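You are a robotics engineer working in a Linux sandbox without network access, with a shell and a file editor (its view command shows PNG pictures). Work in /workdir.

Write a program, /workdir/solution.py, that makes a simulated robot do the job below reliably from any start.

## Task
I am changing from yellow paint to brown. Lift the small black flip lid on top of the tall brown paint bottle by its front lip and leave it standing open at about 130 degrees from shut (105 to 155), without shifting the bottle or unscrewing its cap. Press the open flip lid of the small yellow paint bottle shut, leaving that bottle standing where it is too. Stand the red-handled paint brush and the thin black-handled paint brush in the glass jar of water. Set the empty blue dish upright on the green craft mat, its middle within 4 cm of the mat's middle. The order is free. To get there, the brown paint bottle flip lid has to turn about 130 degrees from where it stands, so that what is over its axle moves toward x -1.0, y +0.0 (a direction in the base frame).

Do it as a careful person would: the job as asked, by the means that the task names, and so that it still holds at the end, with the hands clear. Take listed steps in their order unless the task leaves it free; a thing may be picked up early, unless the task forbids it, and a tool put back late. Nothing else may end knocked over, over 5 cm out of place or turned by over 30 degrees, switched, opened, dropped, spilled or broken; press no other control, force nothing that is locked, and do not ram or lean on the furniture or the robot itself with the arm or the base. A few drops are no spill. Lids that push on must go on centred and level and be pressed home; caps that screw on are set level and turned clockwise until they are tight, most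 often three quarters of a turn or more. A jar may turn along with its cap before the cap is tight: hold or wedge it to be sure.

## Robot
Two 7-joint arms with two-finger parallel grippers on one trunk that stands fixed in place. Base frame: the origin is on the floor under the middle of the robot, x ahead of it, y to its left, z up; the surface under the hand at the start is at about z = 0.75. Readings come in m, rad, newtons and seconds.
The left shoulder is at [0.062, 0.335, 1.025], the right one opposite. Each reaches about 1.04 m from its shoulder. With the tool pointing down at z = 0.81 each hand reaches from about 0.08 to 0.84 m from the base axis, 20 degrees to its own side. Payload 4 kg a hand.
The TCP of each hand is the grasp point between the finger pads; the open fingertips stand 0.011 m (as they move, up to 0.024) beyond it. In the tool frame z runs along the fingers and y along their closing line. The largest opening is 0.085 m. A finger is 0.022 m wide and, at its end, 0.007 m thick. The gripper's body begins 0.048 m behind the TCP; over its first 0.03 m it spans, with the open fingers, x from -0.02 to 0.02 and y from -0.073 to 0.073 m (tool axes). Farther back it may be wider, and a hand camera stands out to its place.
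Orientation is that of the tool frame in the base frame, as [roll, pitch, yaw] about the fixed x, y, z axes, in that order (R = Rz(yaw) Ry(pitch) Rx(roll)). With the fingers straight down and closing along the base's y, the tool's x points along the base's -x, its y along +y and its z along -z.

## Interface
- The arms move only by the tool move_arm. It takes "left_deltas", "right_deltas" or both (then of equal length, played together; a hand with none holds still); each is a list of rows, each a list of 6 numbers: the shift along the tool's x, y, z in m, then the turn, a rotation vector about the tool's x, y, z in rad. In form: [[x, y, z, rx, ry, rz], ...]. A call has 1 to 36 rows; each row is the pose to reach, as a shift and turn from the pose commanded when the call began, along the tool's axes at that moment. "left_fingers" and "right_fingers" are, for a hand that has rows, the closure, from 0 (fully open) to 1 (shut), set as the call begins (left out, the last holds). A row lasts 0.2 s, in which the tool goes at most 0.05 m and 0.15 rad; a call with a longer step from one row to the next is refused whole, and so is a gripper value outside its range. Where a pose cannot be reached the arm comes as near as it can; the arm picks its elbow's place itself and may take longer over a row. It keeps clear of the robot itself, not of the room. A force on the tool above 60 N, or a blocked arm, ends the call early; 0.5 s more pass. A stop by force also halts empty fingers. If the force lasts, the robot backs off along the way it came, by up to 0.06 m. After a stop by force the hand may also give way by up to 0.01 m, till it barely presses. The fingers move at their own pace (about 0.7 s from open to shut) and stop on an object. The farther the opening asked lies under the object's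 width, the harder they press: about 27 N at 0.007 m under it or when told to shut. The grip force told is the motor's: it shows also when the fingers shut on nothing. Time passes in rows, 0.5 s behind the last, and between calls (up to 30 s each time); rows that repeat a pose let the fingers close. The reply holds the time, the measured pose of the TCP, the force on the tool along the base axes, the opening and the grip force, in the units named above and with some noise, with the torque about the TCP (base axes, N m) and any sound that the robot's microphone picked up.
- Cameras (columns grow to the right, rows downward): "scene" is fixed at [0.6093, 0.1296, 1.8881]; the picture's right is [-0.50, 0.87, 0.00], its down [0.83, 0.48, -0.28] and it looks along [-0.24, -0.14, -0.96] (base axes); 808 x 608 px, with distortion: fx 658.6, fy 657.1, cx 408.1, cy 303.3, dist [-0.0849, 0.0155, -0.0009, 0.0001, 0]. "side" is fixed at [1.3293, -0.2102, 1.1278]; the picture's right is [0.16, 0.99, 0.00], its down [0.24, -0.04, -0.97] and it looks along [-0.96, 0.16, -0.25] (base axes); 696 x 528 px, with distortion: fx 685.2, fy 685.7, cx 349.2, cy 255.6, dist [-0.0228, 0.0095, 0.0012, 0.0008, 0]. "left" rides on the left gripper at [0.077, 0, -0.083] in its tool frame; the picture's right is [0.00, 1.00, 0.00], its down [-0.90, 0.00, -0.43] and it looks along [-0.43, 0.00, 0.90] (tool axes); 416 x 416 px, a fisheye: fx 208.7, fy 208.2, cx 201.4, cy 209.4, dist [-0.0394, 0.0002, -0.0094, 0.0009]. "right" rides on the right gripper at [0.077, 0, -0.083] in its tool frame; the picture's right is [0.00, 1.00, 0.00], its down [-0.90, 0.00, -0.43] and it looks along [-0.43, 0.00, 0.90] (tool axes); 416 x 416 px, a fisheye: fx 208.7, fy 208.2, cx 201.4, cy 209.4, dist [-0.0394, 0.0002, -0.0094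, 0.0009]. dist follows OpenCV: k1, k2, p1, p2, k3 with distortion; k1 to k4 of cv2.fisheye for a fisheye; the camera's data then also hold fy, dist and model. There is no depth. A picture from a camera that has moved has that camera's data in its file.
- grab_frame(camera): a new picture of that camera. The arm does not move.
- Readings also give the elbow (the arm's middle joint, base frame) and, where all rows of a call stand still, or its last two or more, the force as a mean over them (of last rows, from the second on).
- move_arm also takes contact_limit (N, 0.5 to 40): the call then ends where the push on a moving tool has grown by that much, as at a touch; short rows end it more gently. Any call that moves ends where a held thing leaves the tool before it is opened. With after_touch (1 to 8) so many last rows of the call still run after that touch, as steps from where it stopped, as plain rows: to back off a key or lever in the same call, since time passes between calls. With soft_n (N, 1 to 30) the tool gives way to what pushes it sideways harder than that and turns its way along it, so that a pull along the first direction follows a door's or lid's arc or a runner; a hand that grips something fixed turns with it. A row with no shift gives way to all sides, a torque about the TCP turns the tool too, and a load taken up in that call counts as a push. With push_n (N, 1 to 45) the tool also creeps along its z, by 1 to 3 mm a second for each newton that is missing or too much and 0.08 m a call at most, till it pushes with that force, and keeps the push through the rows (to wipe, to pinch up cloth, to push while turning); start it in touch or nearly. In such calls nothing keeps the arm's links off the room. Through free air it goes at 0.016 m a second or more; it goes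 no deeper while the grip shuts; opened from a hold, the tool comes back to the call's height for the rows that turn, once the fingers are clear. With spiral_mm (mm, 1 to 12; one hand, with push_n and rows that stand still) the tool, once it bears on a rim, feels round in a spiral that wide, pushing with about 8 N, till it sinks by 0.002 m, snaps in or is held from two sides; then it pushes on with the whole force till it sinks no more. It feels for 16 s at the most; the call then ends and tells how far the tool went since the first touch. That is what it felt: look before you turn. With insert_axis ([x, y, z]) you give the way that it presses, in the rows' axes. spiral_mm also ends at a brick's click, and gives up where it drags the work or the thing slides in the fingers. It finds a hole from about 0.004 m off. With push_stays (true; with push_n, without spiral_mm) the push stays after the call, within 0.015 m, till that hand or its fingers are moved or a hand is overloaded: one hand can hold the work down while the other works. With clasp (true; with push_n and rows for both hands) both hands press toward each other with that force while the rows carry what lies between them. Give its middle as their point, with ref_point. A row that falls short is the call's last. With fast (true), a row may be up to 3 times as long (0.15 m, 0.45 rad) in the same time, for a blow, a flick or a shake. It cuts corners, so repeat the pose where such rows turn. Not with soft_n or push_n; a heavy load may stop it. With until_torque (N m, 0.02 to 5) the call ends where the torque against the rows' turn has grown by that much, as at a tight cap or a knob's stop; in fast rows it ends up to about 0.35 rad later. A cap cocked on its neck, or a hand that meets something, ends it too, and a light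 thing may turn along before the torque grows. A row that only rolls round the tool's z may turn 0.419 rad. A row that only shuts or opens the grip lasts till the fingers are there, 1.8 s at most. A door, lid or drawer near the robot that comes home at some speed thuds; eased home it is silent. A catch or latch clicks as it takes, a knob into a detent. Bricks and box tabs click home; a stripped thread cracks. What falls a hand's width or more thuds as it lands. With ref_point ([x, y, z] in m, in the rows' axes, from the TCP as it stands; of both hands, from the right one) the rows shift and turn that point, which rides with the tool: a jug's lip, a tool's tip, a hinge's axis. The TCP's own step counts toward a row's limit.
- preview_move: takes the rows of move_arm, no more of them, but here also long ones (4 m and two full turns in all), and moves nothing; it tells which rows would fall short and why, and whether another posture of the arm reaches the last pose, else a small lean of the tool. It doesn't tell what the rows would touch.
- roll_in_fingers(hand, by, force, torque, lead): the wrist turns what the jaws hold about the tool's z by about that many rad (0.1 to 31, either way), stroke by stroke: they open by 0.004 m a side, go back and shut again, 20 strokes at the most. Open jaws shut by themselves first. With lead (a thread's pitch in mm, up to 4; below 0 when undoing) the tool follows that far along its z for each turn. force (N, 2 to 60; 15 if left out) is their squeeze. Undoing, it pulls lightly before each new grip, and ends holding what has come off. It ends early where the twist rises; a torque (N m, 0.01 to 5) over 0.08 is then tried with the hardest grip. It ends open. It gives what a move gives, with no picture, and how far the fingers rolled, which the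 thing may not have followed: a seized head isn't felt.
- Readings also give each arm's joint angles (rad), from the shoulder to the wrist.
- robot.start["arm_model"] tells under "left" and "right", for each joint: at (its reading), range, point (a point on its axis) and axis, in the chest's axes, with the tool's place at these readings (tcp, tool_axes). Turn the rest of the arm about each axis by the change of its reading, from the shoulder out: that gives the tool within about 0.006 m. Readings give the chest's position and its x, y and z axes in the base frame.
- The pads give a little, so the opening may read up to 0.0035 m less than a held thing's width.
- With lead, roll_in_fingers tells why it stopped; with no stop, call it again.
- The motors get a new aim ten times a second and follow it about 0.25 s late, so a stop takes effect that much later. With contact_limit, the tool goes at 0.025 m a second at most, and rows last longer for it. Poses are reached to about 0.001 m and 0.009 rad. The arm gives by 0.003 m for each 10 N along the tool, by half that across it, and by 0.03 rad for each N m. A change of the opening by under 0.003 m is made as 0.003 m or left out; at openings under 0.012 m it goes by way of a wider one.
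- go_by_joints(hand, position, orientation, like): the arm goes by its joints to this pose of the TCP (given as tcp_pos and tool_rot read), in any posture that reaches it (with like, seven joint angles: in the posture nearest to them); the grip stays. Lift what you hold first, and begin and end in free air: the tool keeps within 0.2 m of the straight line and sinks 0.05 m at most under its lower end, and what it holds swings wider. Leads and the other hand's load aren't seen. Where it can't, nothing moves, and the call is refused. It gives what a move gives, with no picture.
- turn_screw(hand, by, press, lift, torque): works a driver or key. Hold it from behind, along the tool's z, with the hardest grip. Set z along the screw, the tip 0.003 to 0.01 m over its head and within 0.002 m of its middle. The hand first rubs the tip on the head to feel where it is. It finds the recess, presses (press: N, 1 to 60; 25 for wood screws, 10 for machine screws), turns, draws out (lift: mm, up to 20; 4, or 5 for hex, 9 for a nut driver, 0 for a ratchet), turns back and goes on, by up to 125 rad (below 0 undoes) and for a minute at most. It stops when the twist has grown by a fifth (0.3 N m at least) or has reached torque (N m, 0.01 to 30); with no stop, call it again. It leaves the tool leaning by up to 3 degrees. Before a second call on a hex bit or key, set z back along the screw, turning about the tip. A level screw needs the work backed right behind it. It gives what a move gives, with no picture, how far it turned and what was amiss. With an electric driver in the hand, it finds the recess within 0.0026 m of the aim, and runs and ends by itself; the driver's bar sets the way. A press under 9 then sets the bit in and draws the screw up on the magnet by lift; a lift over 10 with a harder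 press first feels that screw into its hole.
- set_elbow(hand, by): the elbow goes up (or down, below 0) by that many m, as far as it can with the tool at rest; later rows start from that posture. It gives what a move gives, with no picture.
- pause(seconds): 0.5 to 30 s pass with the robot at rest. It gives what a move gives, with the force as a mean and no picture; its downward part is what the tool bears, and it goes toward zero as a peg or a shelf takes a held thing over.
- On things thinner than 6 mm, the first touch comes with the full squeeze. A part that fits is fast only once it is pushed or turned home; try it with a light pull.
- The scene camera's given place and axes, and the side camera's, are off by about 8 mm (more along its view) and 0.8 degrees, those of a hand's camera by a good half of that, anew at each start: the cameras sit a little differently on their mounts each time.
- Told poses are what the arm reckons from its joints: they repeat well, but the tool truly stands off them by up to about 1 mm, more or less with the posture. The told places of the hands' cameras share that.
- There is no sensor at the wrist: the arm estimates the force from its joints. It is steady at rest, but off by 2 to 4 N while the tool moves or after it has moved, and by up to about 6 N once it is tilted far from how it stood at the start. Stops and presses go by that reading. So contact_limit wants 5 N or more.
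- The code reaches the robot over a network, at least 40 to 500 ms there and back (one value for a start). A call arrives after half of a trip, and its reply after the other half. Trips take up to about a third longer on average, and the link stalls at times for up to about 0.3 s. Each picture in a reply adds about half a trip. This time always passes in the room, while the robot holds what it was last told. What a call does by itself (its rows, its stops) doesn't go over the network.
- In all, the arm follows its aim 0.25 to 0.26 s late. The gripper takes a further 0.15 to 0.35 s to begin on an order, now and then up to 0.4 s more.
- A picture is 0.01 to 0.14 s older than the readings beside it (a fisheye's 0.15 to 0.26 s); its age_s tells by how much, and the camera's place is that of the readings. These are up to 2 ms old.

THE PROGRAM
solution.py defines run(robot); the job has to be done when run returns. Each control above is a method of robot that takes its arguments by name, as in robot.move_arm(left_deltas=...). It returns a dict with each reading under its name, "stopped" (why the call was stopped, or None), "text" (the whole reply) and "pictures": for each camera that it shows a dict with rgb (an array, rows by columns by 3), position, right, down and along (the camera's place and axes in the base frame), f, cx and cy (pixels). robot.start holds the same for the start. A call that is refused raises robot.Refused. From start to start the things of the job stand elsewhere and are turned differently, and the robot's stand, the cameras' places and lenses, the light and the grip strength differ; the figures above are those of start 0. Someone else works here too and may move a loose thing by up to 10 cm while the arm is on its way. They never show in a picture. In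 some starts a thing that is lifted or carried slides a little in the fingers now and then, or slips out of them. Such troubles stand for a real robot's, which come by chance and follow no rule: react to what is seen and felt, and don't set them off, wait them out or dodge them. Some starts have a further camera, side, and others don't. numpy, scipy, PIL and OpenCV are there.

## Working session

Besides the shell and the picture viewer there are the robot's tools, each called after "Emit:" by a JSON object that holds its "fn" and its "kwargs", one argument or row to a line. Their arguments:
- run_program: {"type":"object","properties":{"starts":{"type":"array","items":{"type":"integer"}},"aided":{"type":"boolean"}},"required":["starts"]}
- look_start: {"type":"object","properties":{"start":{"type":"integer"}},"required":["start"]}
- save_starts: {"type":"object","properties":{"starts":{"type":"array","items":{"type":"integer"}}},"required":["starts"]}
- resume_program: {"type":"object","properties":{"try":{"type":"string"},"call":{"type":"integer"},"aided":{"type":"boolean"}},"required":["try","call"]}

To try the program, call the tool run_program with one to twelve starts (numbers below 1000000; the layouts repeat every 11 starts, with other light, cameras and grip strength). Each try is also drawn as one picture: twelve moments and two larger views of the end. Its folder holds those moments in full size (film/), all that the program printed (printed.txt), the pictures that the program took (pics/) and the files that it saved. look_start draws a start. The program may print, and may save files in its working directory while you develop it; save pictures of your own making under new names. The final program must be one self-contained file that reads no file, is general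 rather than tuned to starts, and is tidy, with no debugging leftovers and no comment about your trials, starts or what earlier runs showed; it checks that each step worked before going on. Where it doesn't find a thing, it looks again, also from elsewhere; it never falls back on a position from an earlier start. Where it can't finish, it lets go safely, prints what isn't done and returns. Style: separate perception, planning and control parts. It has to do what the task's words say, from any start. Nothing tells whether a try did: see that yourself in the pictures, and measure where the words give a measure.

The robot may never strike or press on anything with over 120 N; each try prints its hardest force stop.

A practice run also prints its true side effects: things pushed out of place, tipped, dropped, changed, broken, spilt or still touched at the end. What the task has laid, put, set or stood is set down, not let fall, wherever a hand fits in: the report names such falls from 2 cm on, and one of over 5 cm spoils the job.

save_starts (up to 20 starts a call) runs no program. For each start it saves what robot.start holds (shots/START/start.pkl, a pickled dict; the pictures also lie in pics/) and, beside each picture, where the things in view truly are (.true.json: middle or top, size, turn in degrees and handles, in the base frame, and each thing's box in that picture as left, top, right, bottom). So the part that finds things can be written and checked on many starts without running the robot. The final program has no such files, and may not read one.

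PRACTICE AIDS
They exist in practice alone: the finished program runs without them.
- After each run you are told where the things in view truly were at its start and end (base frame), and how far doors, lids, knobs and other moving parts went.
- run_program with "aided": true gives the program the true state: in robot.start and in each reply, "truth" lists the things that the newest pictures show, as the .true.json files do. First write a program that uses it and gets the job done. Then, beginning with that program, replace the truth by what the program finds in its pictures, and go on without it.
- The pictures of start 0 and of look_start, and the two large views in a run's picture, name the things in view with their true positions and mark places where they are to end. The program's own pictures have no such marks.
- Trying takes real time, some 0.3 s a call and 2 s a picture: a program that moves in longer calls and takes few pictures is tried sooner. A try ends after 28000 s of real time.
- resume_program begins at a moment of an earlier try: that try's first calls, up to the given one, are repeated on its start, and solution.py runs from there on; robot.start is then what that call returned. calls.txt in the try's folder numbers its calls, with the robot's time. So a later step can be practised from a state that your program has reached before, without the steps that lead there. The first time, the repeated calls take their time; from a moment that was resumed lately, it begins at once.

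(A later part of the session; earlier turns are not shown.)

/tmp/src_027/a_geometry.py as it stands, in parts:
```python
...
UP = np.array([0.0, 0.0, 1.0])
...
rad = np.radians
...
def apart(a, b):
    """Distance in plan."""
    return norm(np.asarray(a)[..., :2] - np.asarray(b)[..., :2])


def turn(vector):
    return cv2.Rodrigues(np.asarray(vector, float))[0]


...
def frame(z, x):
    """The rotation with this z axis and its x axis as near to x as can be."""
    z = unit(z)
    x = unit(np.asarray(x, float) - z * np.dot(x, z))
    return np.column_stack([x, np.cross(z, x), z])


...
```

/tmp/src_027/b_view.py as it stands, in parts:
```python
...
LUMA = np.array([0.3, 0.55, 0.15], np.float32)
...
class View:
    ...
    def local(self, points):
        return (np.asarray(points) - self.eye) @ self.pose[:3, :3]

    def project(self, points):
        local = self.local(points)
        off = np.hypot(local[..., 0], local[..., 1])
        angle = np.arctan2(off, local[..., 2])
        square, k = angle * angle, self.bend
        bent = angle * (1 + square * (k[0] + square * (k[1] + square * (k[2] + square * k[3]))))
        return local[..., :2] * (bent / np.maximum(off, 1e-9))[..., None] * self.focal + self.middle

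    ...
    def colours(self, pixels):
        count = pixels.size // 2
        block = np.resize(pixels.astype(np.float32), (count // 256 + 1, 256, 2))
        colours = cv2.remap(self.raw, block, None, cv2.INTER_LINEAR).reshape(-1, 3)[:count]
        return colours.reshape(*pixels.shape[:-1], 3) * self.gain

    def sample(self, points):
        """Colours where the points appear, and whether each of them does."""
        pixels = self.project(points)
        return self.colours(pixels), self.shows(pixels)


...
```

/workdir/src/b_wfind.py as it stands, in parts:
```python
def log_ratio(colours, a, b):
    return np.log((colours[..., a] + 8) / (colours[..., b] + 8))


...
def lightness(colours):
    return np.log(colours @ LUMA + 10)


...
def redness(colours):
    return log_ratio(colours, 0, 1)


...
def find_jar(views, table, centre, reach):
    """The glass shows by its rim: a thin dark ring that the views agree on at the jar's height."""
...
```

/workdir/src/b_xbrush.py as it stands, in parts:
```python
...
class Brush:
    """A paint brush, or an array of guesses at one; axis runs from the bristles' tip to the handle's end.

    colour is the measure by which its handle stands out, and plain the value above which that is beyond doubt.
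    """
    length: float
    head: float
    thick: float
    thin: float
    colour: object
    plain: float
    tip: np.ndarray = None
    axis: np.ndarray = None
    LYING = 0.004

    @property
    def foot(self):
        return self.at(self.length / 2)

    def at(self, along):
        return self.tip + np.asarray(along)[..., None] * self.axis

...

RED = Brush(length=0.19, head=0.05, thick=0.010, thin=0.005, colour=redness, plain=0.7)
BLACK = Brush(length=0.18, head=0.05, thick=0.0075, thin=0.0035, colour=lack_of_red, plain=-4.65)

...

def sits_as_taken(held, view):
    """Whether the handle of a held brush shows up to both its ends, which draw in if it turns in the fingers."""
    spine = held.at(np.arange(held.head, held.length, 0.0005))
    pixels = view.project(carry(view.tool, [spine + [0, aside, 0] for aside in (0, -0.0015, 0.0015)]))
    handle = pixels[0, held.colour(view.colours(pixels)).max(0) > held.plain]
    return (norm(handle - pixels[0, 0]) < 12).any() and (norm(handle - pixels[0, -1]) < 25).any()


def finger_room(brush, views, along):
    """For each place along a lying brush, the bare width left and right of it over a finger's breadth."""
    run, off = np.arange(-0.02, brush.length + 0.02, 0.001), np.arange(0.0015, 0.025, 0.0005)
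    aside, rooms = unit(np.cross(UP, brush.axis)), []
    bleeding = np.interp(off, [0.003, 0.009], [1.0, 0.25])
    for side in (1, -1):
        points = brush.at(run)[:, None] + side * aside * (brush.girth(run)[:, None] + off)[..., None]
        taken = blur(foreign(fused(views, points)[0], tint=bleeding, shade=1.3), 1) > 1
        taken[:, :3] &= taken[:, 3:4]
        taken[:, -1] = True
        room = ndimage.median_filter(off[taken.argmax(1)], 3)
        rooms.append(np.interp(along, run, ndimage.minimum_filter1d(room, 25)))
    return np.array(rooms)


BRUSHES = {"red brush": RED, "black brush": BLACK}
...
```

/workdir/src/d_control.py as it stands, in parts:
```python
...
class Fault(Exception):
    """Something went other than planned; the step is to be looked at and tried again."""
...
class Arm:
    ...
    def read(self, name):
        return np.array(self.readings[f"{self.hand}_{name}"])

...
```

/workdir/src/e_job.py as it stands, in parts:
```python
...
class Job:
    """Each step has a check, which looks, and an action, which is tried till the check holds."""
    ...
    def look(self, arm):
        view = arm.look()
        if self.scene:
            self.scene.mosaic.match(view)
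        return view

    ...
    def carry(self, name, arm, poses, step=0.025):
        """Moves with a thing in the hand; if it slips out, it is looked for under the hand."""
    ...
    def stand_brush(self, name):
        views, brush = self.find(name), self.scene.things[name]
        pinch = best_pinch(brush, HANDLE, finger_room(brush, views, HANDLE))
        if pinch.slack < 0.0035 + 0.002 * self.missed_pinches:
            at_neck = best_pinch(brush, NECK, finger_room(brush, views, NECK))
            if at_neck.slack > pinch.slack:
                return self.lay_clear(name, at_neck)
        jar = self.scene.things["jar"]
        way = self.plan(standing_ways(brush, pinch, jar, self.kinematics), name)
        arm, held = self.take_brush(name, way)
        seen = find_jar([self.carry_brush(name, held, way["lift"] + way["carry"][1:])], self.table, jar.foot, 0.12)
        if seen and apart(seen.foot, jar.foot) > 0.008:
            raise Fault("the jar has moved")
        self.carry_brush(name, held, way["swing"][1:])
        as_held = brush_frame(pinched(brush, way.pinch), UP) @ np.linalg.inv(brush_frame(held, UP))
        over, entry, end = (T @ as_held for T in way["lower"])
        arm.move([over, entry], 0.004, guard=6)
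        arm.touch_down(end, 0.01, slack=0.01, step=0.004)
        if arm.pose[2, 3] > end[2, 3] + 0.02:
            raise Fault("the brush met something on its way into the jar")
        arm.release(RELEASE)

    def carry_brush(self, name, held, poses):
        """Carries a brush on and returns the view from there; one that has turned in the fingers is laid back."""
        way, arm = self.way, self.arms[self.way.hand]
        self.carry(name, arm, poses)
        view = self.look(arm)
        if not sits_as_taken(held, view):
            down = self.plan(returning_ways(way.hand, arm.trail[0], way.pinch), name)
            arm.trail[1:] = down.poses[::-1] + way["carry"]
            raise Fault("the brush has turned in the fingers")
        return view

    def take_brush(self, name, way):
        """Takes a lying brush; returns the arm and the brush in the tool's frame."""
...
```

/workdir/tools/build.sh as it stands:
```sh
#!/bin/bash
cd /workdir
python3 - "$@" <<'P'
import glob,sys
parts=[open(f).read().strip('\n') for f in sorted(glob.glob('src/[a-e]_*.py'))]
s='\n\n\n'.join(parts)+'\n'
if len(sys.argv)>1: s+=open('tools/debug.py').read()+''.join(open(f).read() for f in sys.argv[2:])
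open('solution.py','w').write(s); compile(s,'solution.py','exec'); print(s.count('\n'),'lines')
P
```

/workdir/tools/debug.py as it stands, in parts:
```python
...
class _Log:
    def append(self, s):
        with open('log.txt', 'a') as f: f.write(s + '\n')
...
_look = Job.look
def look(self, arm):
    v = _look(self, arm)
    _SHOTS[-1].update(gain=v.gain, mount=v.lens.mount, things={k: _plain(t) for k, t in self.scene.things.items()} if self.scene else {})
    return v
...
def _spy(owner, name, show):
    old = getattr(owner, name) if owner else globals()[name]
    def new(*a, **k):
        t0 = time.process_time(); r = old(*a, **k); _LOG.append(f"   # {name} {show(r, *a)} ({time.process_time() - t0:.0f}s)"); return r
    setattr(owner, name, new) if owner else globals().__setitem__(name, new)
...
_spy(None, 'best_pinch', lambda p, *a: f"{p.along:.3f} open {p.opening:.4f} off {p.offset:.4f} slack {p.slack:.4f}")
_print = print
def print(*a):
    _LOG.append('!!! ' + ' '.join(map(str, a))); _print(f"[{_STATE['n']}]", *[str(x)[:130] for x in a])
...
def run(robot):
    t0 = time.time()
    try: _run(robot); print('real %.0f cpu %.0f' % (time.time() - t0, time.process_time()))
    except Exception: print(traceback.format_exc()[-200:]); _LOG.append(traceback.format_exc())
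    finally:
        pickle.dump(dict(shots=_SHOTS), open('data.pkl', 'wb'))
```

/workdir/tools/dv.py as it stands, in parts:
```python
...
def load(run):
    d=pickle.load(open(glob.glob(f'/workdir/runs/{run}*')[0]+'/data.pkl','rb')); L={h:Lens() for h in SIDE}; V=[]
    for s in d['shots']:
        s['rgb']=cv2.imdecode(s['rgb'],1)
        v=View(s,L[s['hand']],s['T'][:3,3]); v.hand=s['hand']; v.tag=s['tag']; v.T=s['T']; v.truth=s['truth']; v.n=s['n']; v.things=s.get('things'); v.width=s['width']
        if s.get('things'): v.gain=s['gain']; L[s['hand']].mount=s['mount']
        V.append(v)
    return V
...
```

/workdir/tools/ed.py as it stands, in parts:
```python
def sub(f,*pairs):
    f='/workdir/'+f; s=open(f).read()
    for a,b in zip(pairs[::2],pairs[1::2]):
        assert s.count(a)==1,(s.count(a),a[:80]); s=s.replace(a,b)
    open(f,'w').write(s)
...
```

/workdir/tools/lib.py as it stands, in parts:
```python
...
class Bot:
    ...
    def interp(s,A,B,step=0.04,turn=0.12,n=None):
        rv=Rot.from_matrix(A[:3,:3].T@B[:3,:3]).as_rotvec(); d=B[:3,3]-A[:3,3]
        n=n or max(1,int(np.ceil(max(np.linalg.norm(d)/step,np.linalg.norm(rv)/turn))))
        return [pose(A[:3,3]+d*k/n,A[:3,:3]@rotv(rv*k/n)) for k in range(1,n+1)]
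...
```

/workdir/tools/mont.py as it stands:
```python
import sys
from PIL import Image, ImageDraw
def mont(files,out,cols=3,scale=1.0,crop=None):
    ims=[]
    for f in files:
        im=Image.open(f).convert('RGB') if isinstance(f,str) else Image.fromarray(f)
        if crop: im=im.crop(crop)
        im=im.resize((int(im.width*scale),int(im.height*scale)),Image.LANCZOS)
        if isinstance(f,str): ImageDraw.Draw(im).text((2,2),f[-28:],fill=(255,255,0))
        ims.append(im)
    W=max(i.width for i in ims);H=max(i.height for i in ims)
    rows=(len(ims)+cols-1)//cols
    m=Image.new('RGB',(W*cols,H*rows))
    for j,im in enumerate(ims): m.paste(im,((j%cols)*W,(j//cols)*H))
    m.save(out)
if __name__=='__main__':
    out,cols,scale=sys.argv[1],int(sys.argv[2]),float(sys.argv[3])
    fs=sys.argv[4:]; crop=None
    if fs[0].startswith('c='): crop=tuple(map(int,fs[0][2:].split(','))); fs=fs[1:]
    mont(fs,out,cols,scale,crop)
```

```bash
cd /workdir; cat > /tmp/t4.py <<'E'
exec(open('/workdir/tools/dv.py').read())
RAYS=rad(np.arange(-56,32,0.25))
def ray_of(view,pts):
    l=view.local(carry(view.tool,pts)); return np.arctan2(l[...,1],l[...,2])
def streak(held,view,s2=12):
    # points on nominal line, by ray
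    x=np.arange(-0.3,0.3,0.001); line=np.stack([x,0*x,0*x+0.02],-1)
    ang=ray_of(view,line); xs=np.interp(RAYS,ang[::-1],x[::-1])
    pts=np.stack([xs,0*xs,0*xs+0.02],-1)[:,None]+np.array([-0.0012,0,0.0012])[:,None]*[0,1,0]
    c=view.colours(view.project(carry(view.tool,pts))).mean(1)
    f=np.stack([np.log(c@LUMA+20),2*np.log((c[:,0]+20)/(c[:,1]+20)),2*np.log((c[:,1]+20)/(c[:,2]+20))],-1)
    g=ndimage.gaussian_filter1d(f,s2,axis=0,order=1,mode='nearest')*s2*2.5
    return np.tanh(g/0.3)
def grid(held,ref,view,s2=3):
    was,now=streak(held,ref,s2),streak(held,view,s2)
    along=np.arange(0,held.length+0.002,0.0005); pts=held.at(along); a=ray_of(ref,pts)
    w=np.abs(np.gradient(a))*(a>RAYS[0])*(a<RAYS[-1])*(np.abs(pts[:,0])>0.014)
    pinch=held.tip-held.axis*held.tip[0]/held.axis[0]; side=-np.sign(held.axis[0])
    A=np.stack([np.interp(a,RAYS,was[:,k]) for k in range(3)],-1)
    droops,slides=rad(np.arange(-40,41,1.)),np.arange(-0.03,0.0301,0.001)
    sc=np.zeros((len(droops),len(slides)))
    for i,d in enumerate(droops):
        p=(pts-pinch-slides[:,None,None]*held.axis)@turn([0,-side*d,0]).T+pinch
        b=ray_of(view,p)
        B=np.stack([np.interp(b,RAYS,now[:,k],left=0,right=0) for k in range(3)],-1)
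        sc[i]=2*((A*B).sum(-1)*w).sum(-1)/(((A*A).sum(-1)*w).sum()+((B*B).sum(-1)*w).sum(-1))
    return sc
def slip(held,ref,view,s2=3):
    sc=grid(held,ref,view,s2)
    i,j=np.unravel_index(sc.argmax(),sc.shape)
    return i-40,j-30,sc[i,j],sc[36:45,25:36].max()
if __name__=='__main__':
  for s in (126,136,138):
    rec=pickle.load(open(f'runs/031_start{s}/rec.pkl','rb')); V=load(f'031_start{s}')
    for r in rec:
        held=replace(BRUSHES[r['name']],tip=r['tip'],axis=r['axis'])
        tr=np.degrees(np.arctan2(r['true'][2]-0.02,abs(r['true'][0])))
        print(s,r['name'][:3],'%2d %3d'%(r['side'],r['tilt']),'true %5.1f'%tr,*['| %3.0f deg %3.0f mm best %.2f near %.2f'%slip(held,V[r['ref']],V[r['shot']],s2) for s2 in (2,4,6)])
E
python3 /tmp/t4.py
```

```text
126 red  1   0 true  -0.5 |   0 deg   0 mm best 0.97 near 0.97 |   0 deg   0 mm best 0.95 near 0.95 |   0 deg   0 mm best 0.93 near 0.93
126 red  1 -10 true  -8.4 | -10 deg  -1 mm best 0.89 near 0.62 | -10 deg  -1 mm best 0.88 near 0.77 | -11 deg  -1 mm best 0.86 near 0.80
126 red  1   7 true   0.4 |   1 deg   0 mm best 0.92 near 0.92 |   1 deg   0 mm best 0.91 near 0.91 |   1 deg   0 mm best 0.90 near 0.90
126 red  1  13 true   2.8 |   2 deg   0 mm best 0.87 near 0.87 |   2 deg   0 mm best 0.89 near 0.89 |   4 deg   1 mm best 0.88 near 0.88
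126 red  1  22 true   5.9 |   7 deg   1 mm best 0.88 near 0.75 |   7 deg   1 mm best 0.87 near 0.82 |   6 deg   0 mm best 0.85 near 0.83
126 red  1   0 true  -0.0 |   0 deg   0 mm best 0.90 near 0.90 |   0 deg   0 mm best 0.88 near 0.88 |  -1 deg   0 mm best 0.86 near 0.86
126 red -1   0 true   0.1 |   1 deg   0 mm best 0.77 near 0.77 |   1 deg   2 mm best 0.76 near 0.76 |   2 deg   2 mm best 0.75 near 0.75
126 red -1 -10 true  -8.0 |  12 deg  -4 mm best 0.50 near 0.46 |  13 deg  -2 mm best 0.55 near 0.46 |  14 deg  -1 mm best 0.53 near 0.43
126 red -1   7 true  -0.5 |   1 deg   1 mm best 0.61 near 0.61 |  16 deg  -3 mm best 0.58 near 0.52 |  18 deg  -3 mm best 0.56 near 0.46
126 bla -1   0 true   2.6 |   0 deg   0 mm best 0.97 near 0.97 |   0 deg   0 mm best 0.98 near 0.98 |   0 deg   0 mm best 0.98 near 0.98
126 bla -1 -10 true  -5.1 |  -7 deg   0 mm best 0.68 near 0.47 |  -6 deg   0 mm best 0.70 near 0.65 |  -6 deg   0 mm best 0.73 near 0.71
126 bla -1   7 true   4.1 |   4 deg   1 mm best 0.84 near 0.84 |   4 deg   1 mm best 0.83 near 0.83 |   4 deg   1 mm best 0.83 near 0.83
126 bla -1  13 true   7.0 |   7 deg   1 mm best 0.78 near 0.50 |   7 deg   1 mm best 0.86 near 0.69 |   7 deg   0 mm best 0.84 near 0.78
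126 bla -1  22 true  10.7 |  11 deg   2 mm best 0.70 near 0.39 |  12 deg   1 mm best 0.80 near 0.46 |  13 deg   0 mm best 0.80 near 0.56
126 bla -1   0 true   2.0 |   1 deg   1 mm best 0.80 near 0.80 |   2 deg   2 mm best 0.80 near 0.80 |   2 deg   2 mm best 0.79 near 0.79
136 red  1   0 true  -0.3 |   0 deg   0 mm best 0.97 near 0.97 |   0 deg   0 mm best 0.95 near 0.95 |   0 deg   0 mm best 0.95 near 0.95
136 red  1 -10 true  -8.2 |  -8 deg  -1 mm best 0.86 near 0.70 |  -9 deg  -1 mm best 0.84 near 0.77 |  -9 deg  -1 mm best 0.81 near 0.78
136 red  1   7 true  -1.8 |  -1 deg   0 mm best 0.95 near 0.95 |  -1 deg   0 mm best 0.93 near 0.93 |  -1 deg   0 mm best 0.91 near 0.91
136 red  1  13 true   2.3 |   2 deg   0 mm best 0.90 near 0.90 |   2 deg   0 mm best 0.89 near 0.89 |   2 deg   0 mm best 0.87 near 0.87
136 red  1  22 true   6.0 |   8 deg   1 mm best 0.90 near 0.77 |   8 deg   1 mm best 0.89 near 0.84 |   6 deg   0 mm best 0.87 near 0.84
136 red  1   0 true   0.1 |   0 deg   0 mm best 0.90 near 0.90 |   0 deg   0 mm best 0.89 near 0.89 |   0 deg   0 mm best 0.88 near 0.88
136 red -1   0 true  -0.5 |   1 deg   1 mm best 0.84 near 0.84 |   1 deg   2 mm best 0.85 near 0.85 |   1 deg   2 mm best 0.86 near 0.86
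136 red -1 -10 true  -8.5 |  -6 deg   0 mm best 0.54 near 0.51 |  13 deg  -2 mm best 0.55 near 0.51 |  13 deg  -1 mm best 0.55 near 0.49
136 red -1   7 true  -1.0 |   1 deg   1 mm best 0.68 near 0.68 |   2 deg   1 mm best 0.62 near 0.62 |  14 deg  -1 mm best 0.60 near 0.58
138 red  1   0 true   0.1 |   0 deg   0 mm best 0.95 near 0.95 |   0 deg   0 mm best 0.94 near 0.94 |   0 deg   0 mm best 0.92 near 0.92
138 red  1 -10 true  -7.1 |  -8 deg  -1 mm best 0.83 near 0.68 |  -8 deg  -1 mm best 0.80 near 0.72 | -12 deg   0 mm best 0.77 near 0.72
138 red  1   7 true   1.6 |   2 deg   0 mm best 0.93 near 0.93 |   2 deg   0 mm best 0.94 near 0.94 |   1 deg   0 mm best 0.93 near 0.93
138 red  1  13 true   3.2 |   4 deg   0 mm best 0.86 near 0.86 |   4 deg   0 mm best 0.87 near 0.87 |   4 deg   0 mm best 0.86 near 0.86
138 red  1  22 true   8.2 |   9 deg   1 mm best 0.89 near 0.63 |   9 deg   1 mm best 0.87 near 0.74 |   9 deg   1 mm best 0.85 near 0.77
138 red  1   0 true   0.7 |   1 deg   0 mm best 0.91 near 0.91 |   0 deg   0 mm best 0.91 near 0.91 |   0 deg   0 mm best 0.90 near 0.90
138 red -1   0 true  -0.3 |   0 deg   0 mm best 0.76 near 0.76 |   0 deg   0 mm best 0.75 near 0.75 |  -1 deg   1 mm best 0.81 near 0.81
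138 red -1 -10 true  -8.1 |   4 deg  -2 mm best 0.58 near 0.58 |  16 deg  -6 mm best 0.63 near 0.59 |  17 deg  -6 mm best 0.69 near 0.61
138 red -1   7 true  -0.2 |   1 deg   1 mm best 0.53 near 0.53 |  24 deg  -7 mm best 0.53 near 0.48 |  23 deg  -5 mm best 0.56 near 0.46
```

```bash
cd /workdir; cat > /tmp/t5.py <<'E'
exec(open('/workdir/tools/dv.py').read())
LOW=0.66
def markings(held, view, along):
    strip = held.at(along) + np.multiply.outer([-0.0012, 0, 0.0012], [0, 1, 0])[:, None, None]
    colours = view.sample(carry(view.tool, strip))[0].mean(0)
    tones = np.stack([lightness(colours), 2 * redness(colours), 2 * log_ratio(colours, 1, 2)], -1)
    return np.tanh(GAIN * ndimage.gaussian_filter1d(tones, SIG, axis=-2, order=1))
GAIN,SIG=10,1.5
def grid(held,taken,view):
    along = np.arange(0, held.length + 0.002, 0.0002)
    rows = np.round(taken.project(carry(taken.tool, held.at(along)))[:, 1] - taken.middle[1])
    shown = (rows > -0.94*taken.focal[1]) & (rows < LOW*taken.focal[1])
    along = along[shown][np.unique(rows[shown], return_index=True)[1]]
    pinch = -held.tip[0] / held.axis[0]
    swings, slides = np.array(list(itertools.product(rad(np.arange(-20, 41)), np.arange(-0.01, 0.03, 0.001)))).T[..., None, None]
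    axes = held.axis * np.cos(swings) - UP * np.sin(swings)
    guesses = replace(held, tip=held.at(pinch) - axes * (pinch + slides), axis=axes)
    free = np.abs(along - pinch) > 0.014
    then, now = markings(held, taken, along)[:, free], markings(guesses, view, along)[:, free]
    sc = 2 * (then * now).sum((1, 2)) / (then ** 2 + now ** 2).sum((1, 2))
    return sc, np.degrees(swings.ravel()), slides.ravel()*1000
def slip(held,ref,view):
    sc,d,s=grid(held,ref,view); i=sc.argmax()
    return d[i],s[i],sc[i],sc[(np.abs(d)<4.5)&(s<12)].max()
if __name__=='__main__':
  for s in (126,136,138):
    rec=pickle.load(open(f'runs/031_start{s}/rec.pkl','rb')); V=load(f'031_start{s}')
    for r in rec:
        held=replace(BRUSHES[r['name']],tip=r['tip'],axis=r['axis'])
        tr=np.degrees(np.arctan2(r['true'][2]-0.02,abs(r['true'][0]))); o=[]
        for LOW,GAIN,SIG in ((0.55,10,1.5),(0.64,10,1.5),(0.64,20,1.5)): o.append('| %3.0f deg %3.0f mm best %.2f near %.2f'%slip(held,V[r['ref']],V[r['shot']]))
        print(s,r['name'][:3],'%2d %3d'%(r['side'],r['tilt']),'true %5.1f'%tr,*o)
E
time python3 /tmp/t5.py
```

```text
126 red  1   0 true  -0.5 |   0 deg  -0 mm best 0.97 near 0.97 |   0 deg  -0 mm best 0.97 near 0.97 |   0 deg  -0 mm best 0.94 near 0.94
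126 red  1 -10 true  -8.4 |  -9 deg  -1 mm best 0.85 near 0.60 |  -9 deg  -1 mm best 0.85 near 0.60 |  -9 deg  -1 mm best 0.81 near 0.62
126 red  1   7 true   0.4 |   1 deg  -0 mm best 0.91 near 0.91 |   1 deg  -0 mm best 0.91 near 0.91 |   1 deg  -0 mm best 0.88 near 0.88
126 red  1  13 true   2.8 |   2 deg  -0 mm best 0.86 near 0.86 |   2 deg  -0 mm best 0.86 near 0.86 |   2 deg  -0 mm best 0.81 near 0.81
126 red  1  22 true   5.9 |   7 deg   1 mm best 0.90 near 0.71 |   7 deg   1 mm best 0.90 near 0.71 |   7 deg   1 mm best 0.87 near 0.70
126 red  1   0 true  -0.0 |   0 deg  -0 mm best 0.90 near 0.90 |   0 deg  -0 mm best 0.90 near 0.90 |   0 deg  -0 mm best 0.85 near 0.85
126 red -1   0 true   0.1 |   0 deg  -0 mm best 0.81 near 0.81 |   0 deg  -0 mm best 0.90 near 0.90 |   0 deg  -0 mm best 0.86 near 0.86
126 red -1 -10 true  -8.0 |  12 deg  -5 mm best 0.51 near 0.46 |  -7 deg   1 mm best 0.58 near 0.40 |  12 deg  -4 mm best 0.56 near 0.34
126 red -1   7 true  -0.5 |   1 deg   1 mm best 0.59 near 0.59 |   0 deg   1 mm best 0.71 near 0.71 |   0 deg   1 mm best 0.65 near 0.65
126 bla -1   0 true   2.6 |   0 deg  -0 mm best 0.96 near 0.96 |   0 deg  -0 mm best 0.96 near 0.96 |   0 deg  -0 mm best 0.93 near 0.93
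126 bla -1 -10 true  -5.1 |  -7 deg  -0 mm best 0.87 near 0.67 |  -7 deg  -0 mm best 0.76 near 0.64 |  -7 deg  -0 mm best 0.75 near 0.57
126 bla -1   7 true   4.1 |   4 deg   1 mm best 0.82 near 0.82 |   4 deg   1 mm best 0.83 near 0.83 |   4 deg   1 mm best 0.77 near 0.77
126 bla -1  13 true   7.0 |   7 deg   1 mm best 0.74 near 0.49 |   7 deg   1 mm best 0.71 near 0.43 |   7 deg   1 mm best 0.66 near 0.40
126 bla -1  22 true  10.7 |  11 deg   2 mm best 0.69 near 0.42 |  12 deg   2 mm best 0.65 near 0.40 |  12 deg   2 mm best 0.62 near 0.37
126 bla -1   0 true   2.0 |   1 deg   1 mm best 0.82 near 0.82 |   1 deg   1 mm best 0.77 near 0.77 |   1 deg   1 mm best 0.72 near 0.72
136 red  1   0 true  -0.3 |   0 deg  -0 mm best 0.97 near 0.97 |   0 deg  -0 mm best 0.97 near 0.97 |   0 deg  -0 mm best 0.95 near 0.95
136 red  1 -10 true  -8.2 |  -9 deg  -1 mm best 0.89 near 0.70 |  -9 deg  -1 mm best 0.89 near 0.70 |  -9 deg  -1 mm best 0.86 near 0.70
136 red  1   7 true  -1.8 |  -1 deg  -0 mm best 0.95 near 0.95 |  -1 deg  -0 mm best 0.95 near 0.95 |  -1 deg  -0 mm best 0.92 near 0.92
136 red  1  13 true   2.3 |   2 deg  -0 mm best 0.90 near 0.90 |   2 deg  -0 mm best 0.90 near 0.90 |   2 deg  -0 mm best 0.87 near 0.87
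136 red  1  22 true   6.0 |   8 deg   1 mm best 0.90 near 0.74 |   8 deg   1 mm best 0.90 near 0.74 |   8 deg   1 mm best 0.88 near 0.71
136 red  1   0 true   0.1 |   0 deg  -0 mm best 0.89 near 0.89 |   0 deg  -0 mm best 0.89 near 0.89 |   0 deg  -0 mm best 0.87 near 0.87
136 red -1   0 true  -0.5 |   0 deg   1 mm best 0.85 near 0.85 |   0 deg  -0 mm best 0.90 near 0.90 |   0 deg  -0 mm best 0.87 near 0.87
136 red -1 -10 true  -8.5 |  -7 deg  -0 mm best 0.56 near 0.48 |   1 deg  -1 mm best 0.49 near 0.49 |  13 deg  -6 mm best 0.41 near 0.39
136 red -1   7 true  -1.0 |   0 deg   1 mm best 0.69 near 0.69 |   0 deg   1 mm best 0.76 near 0.76 |   0 deg   1 mm best 0.70 near 0.70
138 red  1   0 true   0.1 |   0 deg  -0 mm best 0.95 near 0.95 |   0 deg  -0 mm best 0.95 near 0.95 |   0 deg  -0 mm best 0.92 near 0.92
138 red  1 -10 true  -7.1 |  -9 deg  -1 mm best 0.87 near 0.68 |  -9 deg  -1 mm best 0.87 near 0.68 |  -9 deg  -1 mm best 0.82 near 0.66
138 red  1   7 true   1.6 |   2 deg  -0 mm best 0.92 near 0.92 |   2 deg  -0 mm best 0.92 near 0.92 |   2 deg  -0 mm best 0.89 near 0.89
138 red  1  13 true   3.2 |   4 deg  -0 mm best 0.84 near 0.84 |   4 deg  -0 mm best 0.84 near 0.84 |   4 deg   1 mm best 0.79 near 0.79
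138 red  1  22 true   8.2 |   9 deg   1 mm best 0.91 near 0.65 |   9 deg   1 mm best 0.91 near 0.65 |   9 deg   1 mm best 0.87 near 0.64
138 red  1   0 true   0.7 |   1 deg  -0 mm best 0.90 near 0.90 |   1 deg  -0 mm best 0.90 near 0.90 |   1 deg  -0 mm best 0.85 near 0.85
138 red -1   0 true  -0.3 |   0 deg  -0 mm best 0.75 near 0.75 |   0 deg  -0 mm best 0.90 near 0.90 |   0 deg  -0 mm best 0.84 near 0.84
138 red -1 -10 true  -8.1 |   1 deg  -1 mm best 0.54 near 0.54 |   0 deg  -1 mm best 0.47 near 0.47 |   1 deg  -1 mm best 0.44 near 0.44
138 red -1   7 true  -0.2 |   1 deg   1 mm best 0.51 near 0.51 |   0 deg   1 mm best 0.68 near 0.68 |   0 deg   1 mm best 0.58 near 0.58
real	0m30.375s
user	0m27.712s
sys	0m3.371s
```

```bash
cd /workdir; cat tools/ed.py; cat > /tmp/e9.py <<'E'
exec(open('/workdir/tools/ed.py').read())
s=open('/workdir/src/b_xbrush.py').read()
a=s.index('def sits_as_taken'); b=s.index('def finger_room')
s=s[:a]+'''def markings(held, view, along):
    """How the colour changes from place to place along a brush that is given in the tool's frame."""
    strip = held.at(along) + np.multiply.outer([-0.0012, 0, 0.0012], [0, 1, 0])[:, None, None]
    colours = view.sample(carry(view.tool, strip))[0].mean(0)
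    tones = np.stack([lightness(colours), 2 * redness(colours), 2 * log_ratio(colours, 1, 2)], -1)
    return np.tanh(10 * ndimage.gaussian_filter1d(tones, 1.5, axis=-2, order=1))


def sits_as_taken(held, taken, view):
    """Whether a held brush looks as in the view from when it was taken, and no more so had it swung or slid."""
    along, pinch = np.arange(0, held.length + 0.002, 0.0002), -held.tip[0] / held.axis[0]
    rows, first = np.unique(taken.project(carry(taken.tool, held.at(along)))[:, 1].round(), return_index=True)
    down = (rows - taken.middle[1]) / taken.focal[1]
    along = along[first[(down > -0.94) & (down < 0.64)]]
    swings, slides = np.array(list(itertools.product(rad(np.arange(-20, 41)), np.arange(-0.01, 0.03, 0.001)))).T
    axes = np.outer(np.cos(swings), held.axis) - np.outer(np.sin(swings), UP)
    guesses = replace(held, tip=(held.at(pinch) - axes * (pinch + slides)[:, None])[:, None], axis=axes[:, None])
    clear = np.abs(along - pinch) > 0.014
    then, now = markings(held, taken, along)[:, clear], markings(guesses, view, along)[:, clear]
    likeness = 2 * (then * now).sum((1, 2)) / (then ** 2 + now ** 2).sum((1, 2))
    harmless = (np.abs(swings) < rad(4.5)) & (slides < 0.012)
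    return likeness[harmless].max() > max(0.45, likeness.max() - 0.1)


'''+s[b:]
s=s.replace('''    colour is the measure by which its handle stands out, and plain the value above which that is beyond doubt.
''','''    colour is the measure by which its handle stands out.
''').replace("    plain: float\n","").replace(", plain=0.7","").replace(", plain=-4.65","")
open('/workdir/src/b_xbrush.py','w').write(s)
sub('src/e_job.py','''        arm, held = self.take_brush(name, way)
        seen = find_jar([self.carry_brush(name, held, way["lift"] + way["carry"][1:])], self.table, jar.foot, 0.12)
        if seen and apart(seen.foot, jar.foot) > 0.008:
            raise Fault("the jar has moved")
        self.carry_brush(name, held, way["swing"][1:])
''','''        arm, held = self.take_brush(name, way)
        carry_on = partial(self.carry_brush, name, partial(sits_as_taken, held, self.look(arm)))
        seen = find_jar([carry_on(way["lift"] + way["carry"][1:])], self.table, jar.foot, 0.12)
        if seen and apart(seen.foot, jar.foot) > 0.008:
            raise Fault("the jar has moved")
        carry_on(way["swing"][1:])
''')
sub('src/e_job.py','def carry_brush(self, name, held, poses):','def carry_brush(self, name, sits_right, poses):')
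sub('src/e_job.py','if not sits_as_taken(held, view):','if not sits_right(view):')
E
python3 /tmp/e9.py; grep -n "plain" src/*.py; awk 'length>120' src/*.py
```

```text
def sub(f,*pairs):
    f='/workdir/'+f; s=open(f).read()
    for a,b in zip(pairs[::2],pairs[1::2]):
        assert s.count(a)==1,(s.count(a),a[:80]); s=s.replace(a,b)
    open(f,'w').write(s)
def between(f,a,b,new):
    """replace from the start of a up to (not including) b"""
    f='/workdir/'+f; s=open(f).read(); assert s.count(a)==1,(s.count(a),a); i=s.index(a); j=s.index(b,i+1) if b else len(s)
    open(f,'w').write(s[:i]+new+s[j:])
src/b_wfind.py:142:    """The dish upright or, if that fits plainly better, tipped or overturned."""
src/b_wfind.py:275:    plain = outlines.shares(bottle.top()[:1]) > 0.6
src/b_wfind.py:276:    outlines.crops = list(itertools.compress(outlines.crops, plain))
src/b_xbrush.py:96:    """A brush that lies on the table or, if that fits plainly better, on something low."""
src/e_job.py:116:            raise Fault(f"the {name}'s lid doesn't show plainly")
```

```bash
cd /workdir; python3 - <<'E'
exec(open('/workdir/tools/ed.py').read())
sub('tools/debug.py',"""    v = _look(self, arm)
""","""    v = _look(self, arm); v.index = len(_SHOTS) - 1
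""","""_print = print
""","""_HELD = []
def _note_held(r, held, taken, view):
    _HELD.append(dict(length=held.length, tip=held.tip, axis=held.axis, ref=taken.index, shot=view.index, ok=bool(r))); return r
_spy(None, 'sits_as_taken', _note_held)
_print = print
""","dict(shots=_SHOTS)","dict(shots=_SHOTS, held=_HELD)")
E
cat > /tmp/x_alarm.py <<'E'

_sits = sits_as_taken
_COUNT = {}
def sits_as_taken(held, taken, view):
    r = _sits(held, taken, view)
    n = _COUNT[held.length] = _COUNT.get(held.length, 0) + 1
    return r and n not in (1, 3)
_init = Job.__init__
def _i(self, robot):
    _init(self, robot); self.steps = {k: v for k, v in self.steps.items() if 'brush' in k}
Job.__init__ = _i
E
tools/build.sh debug /tmp/x_alarm.py
```

```text
1974 lines
```

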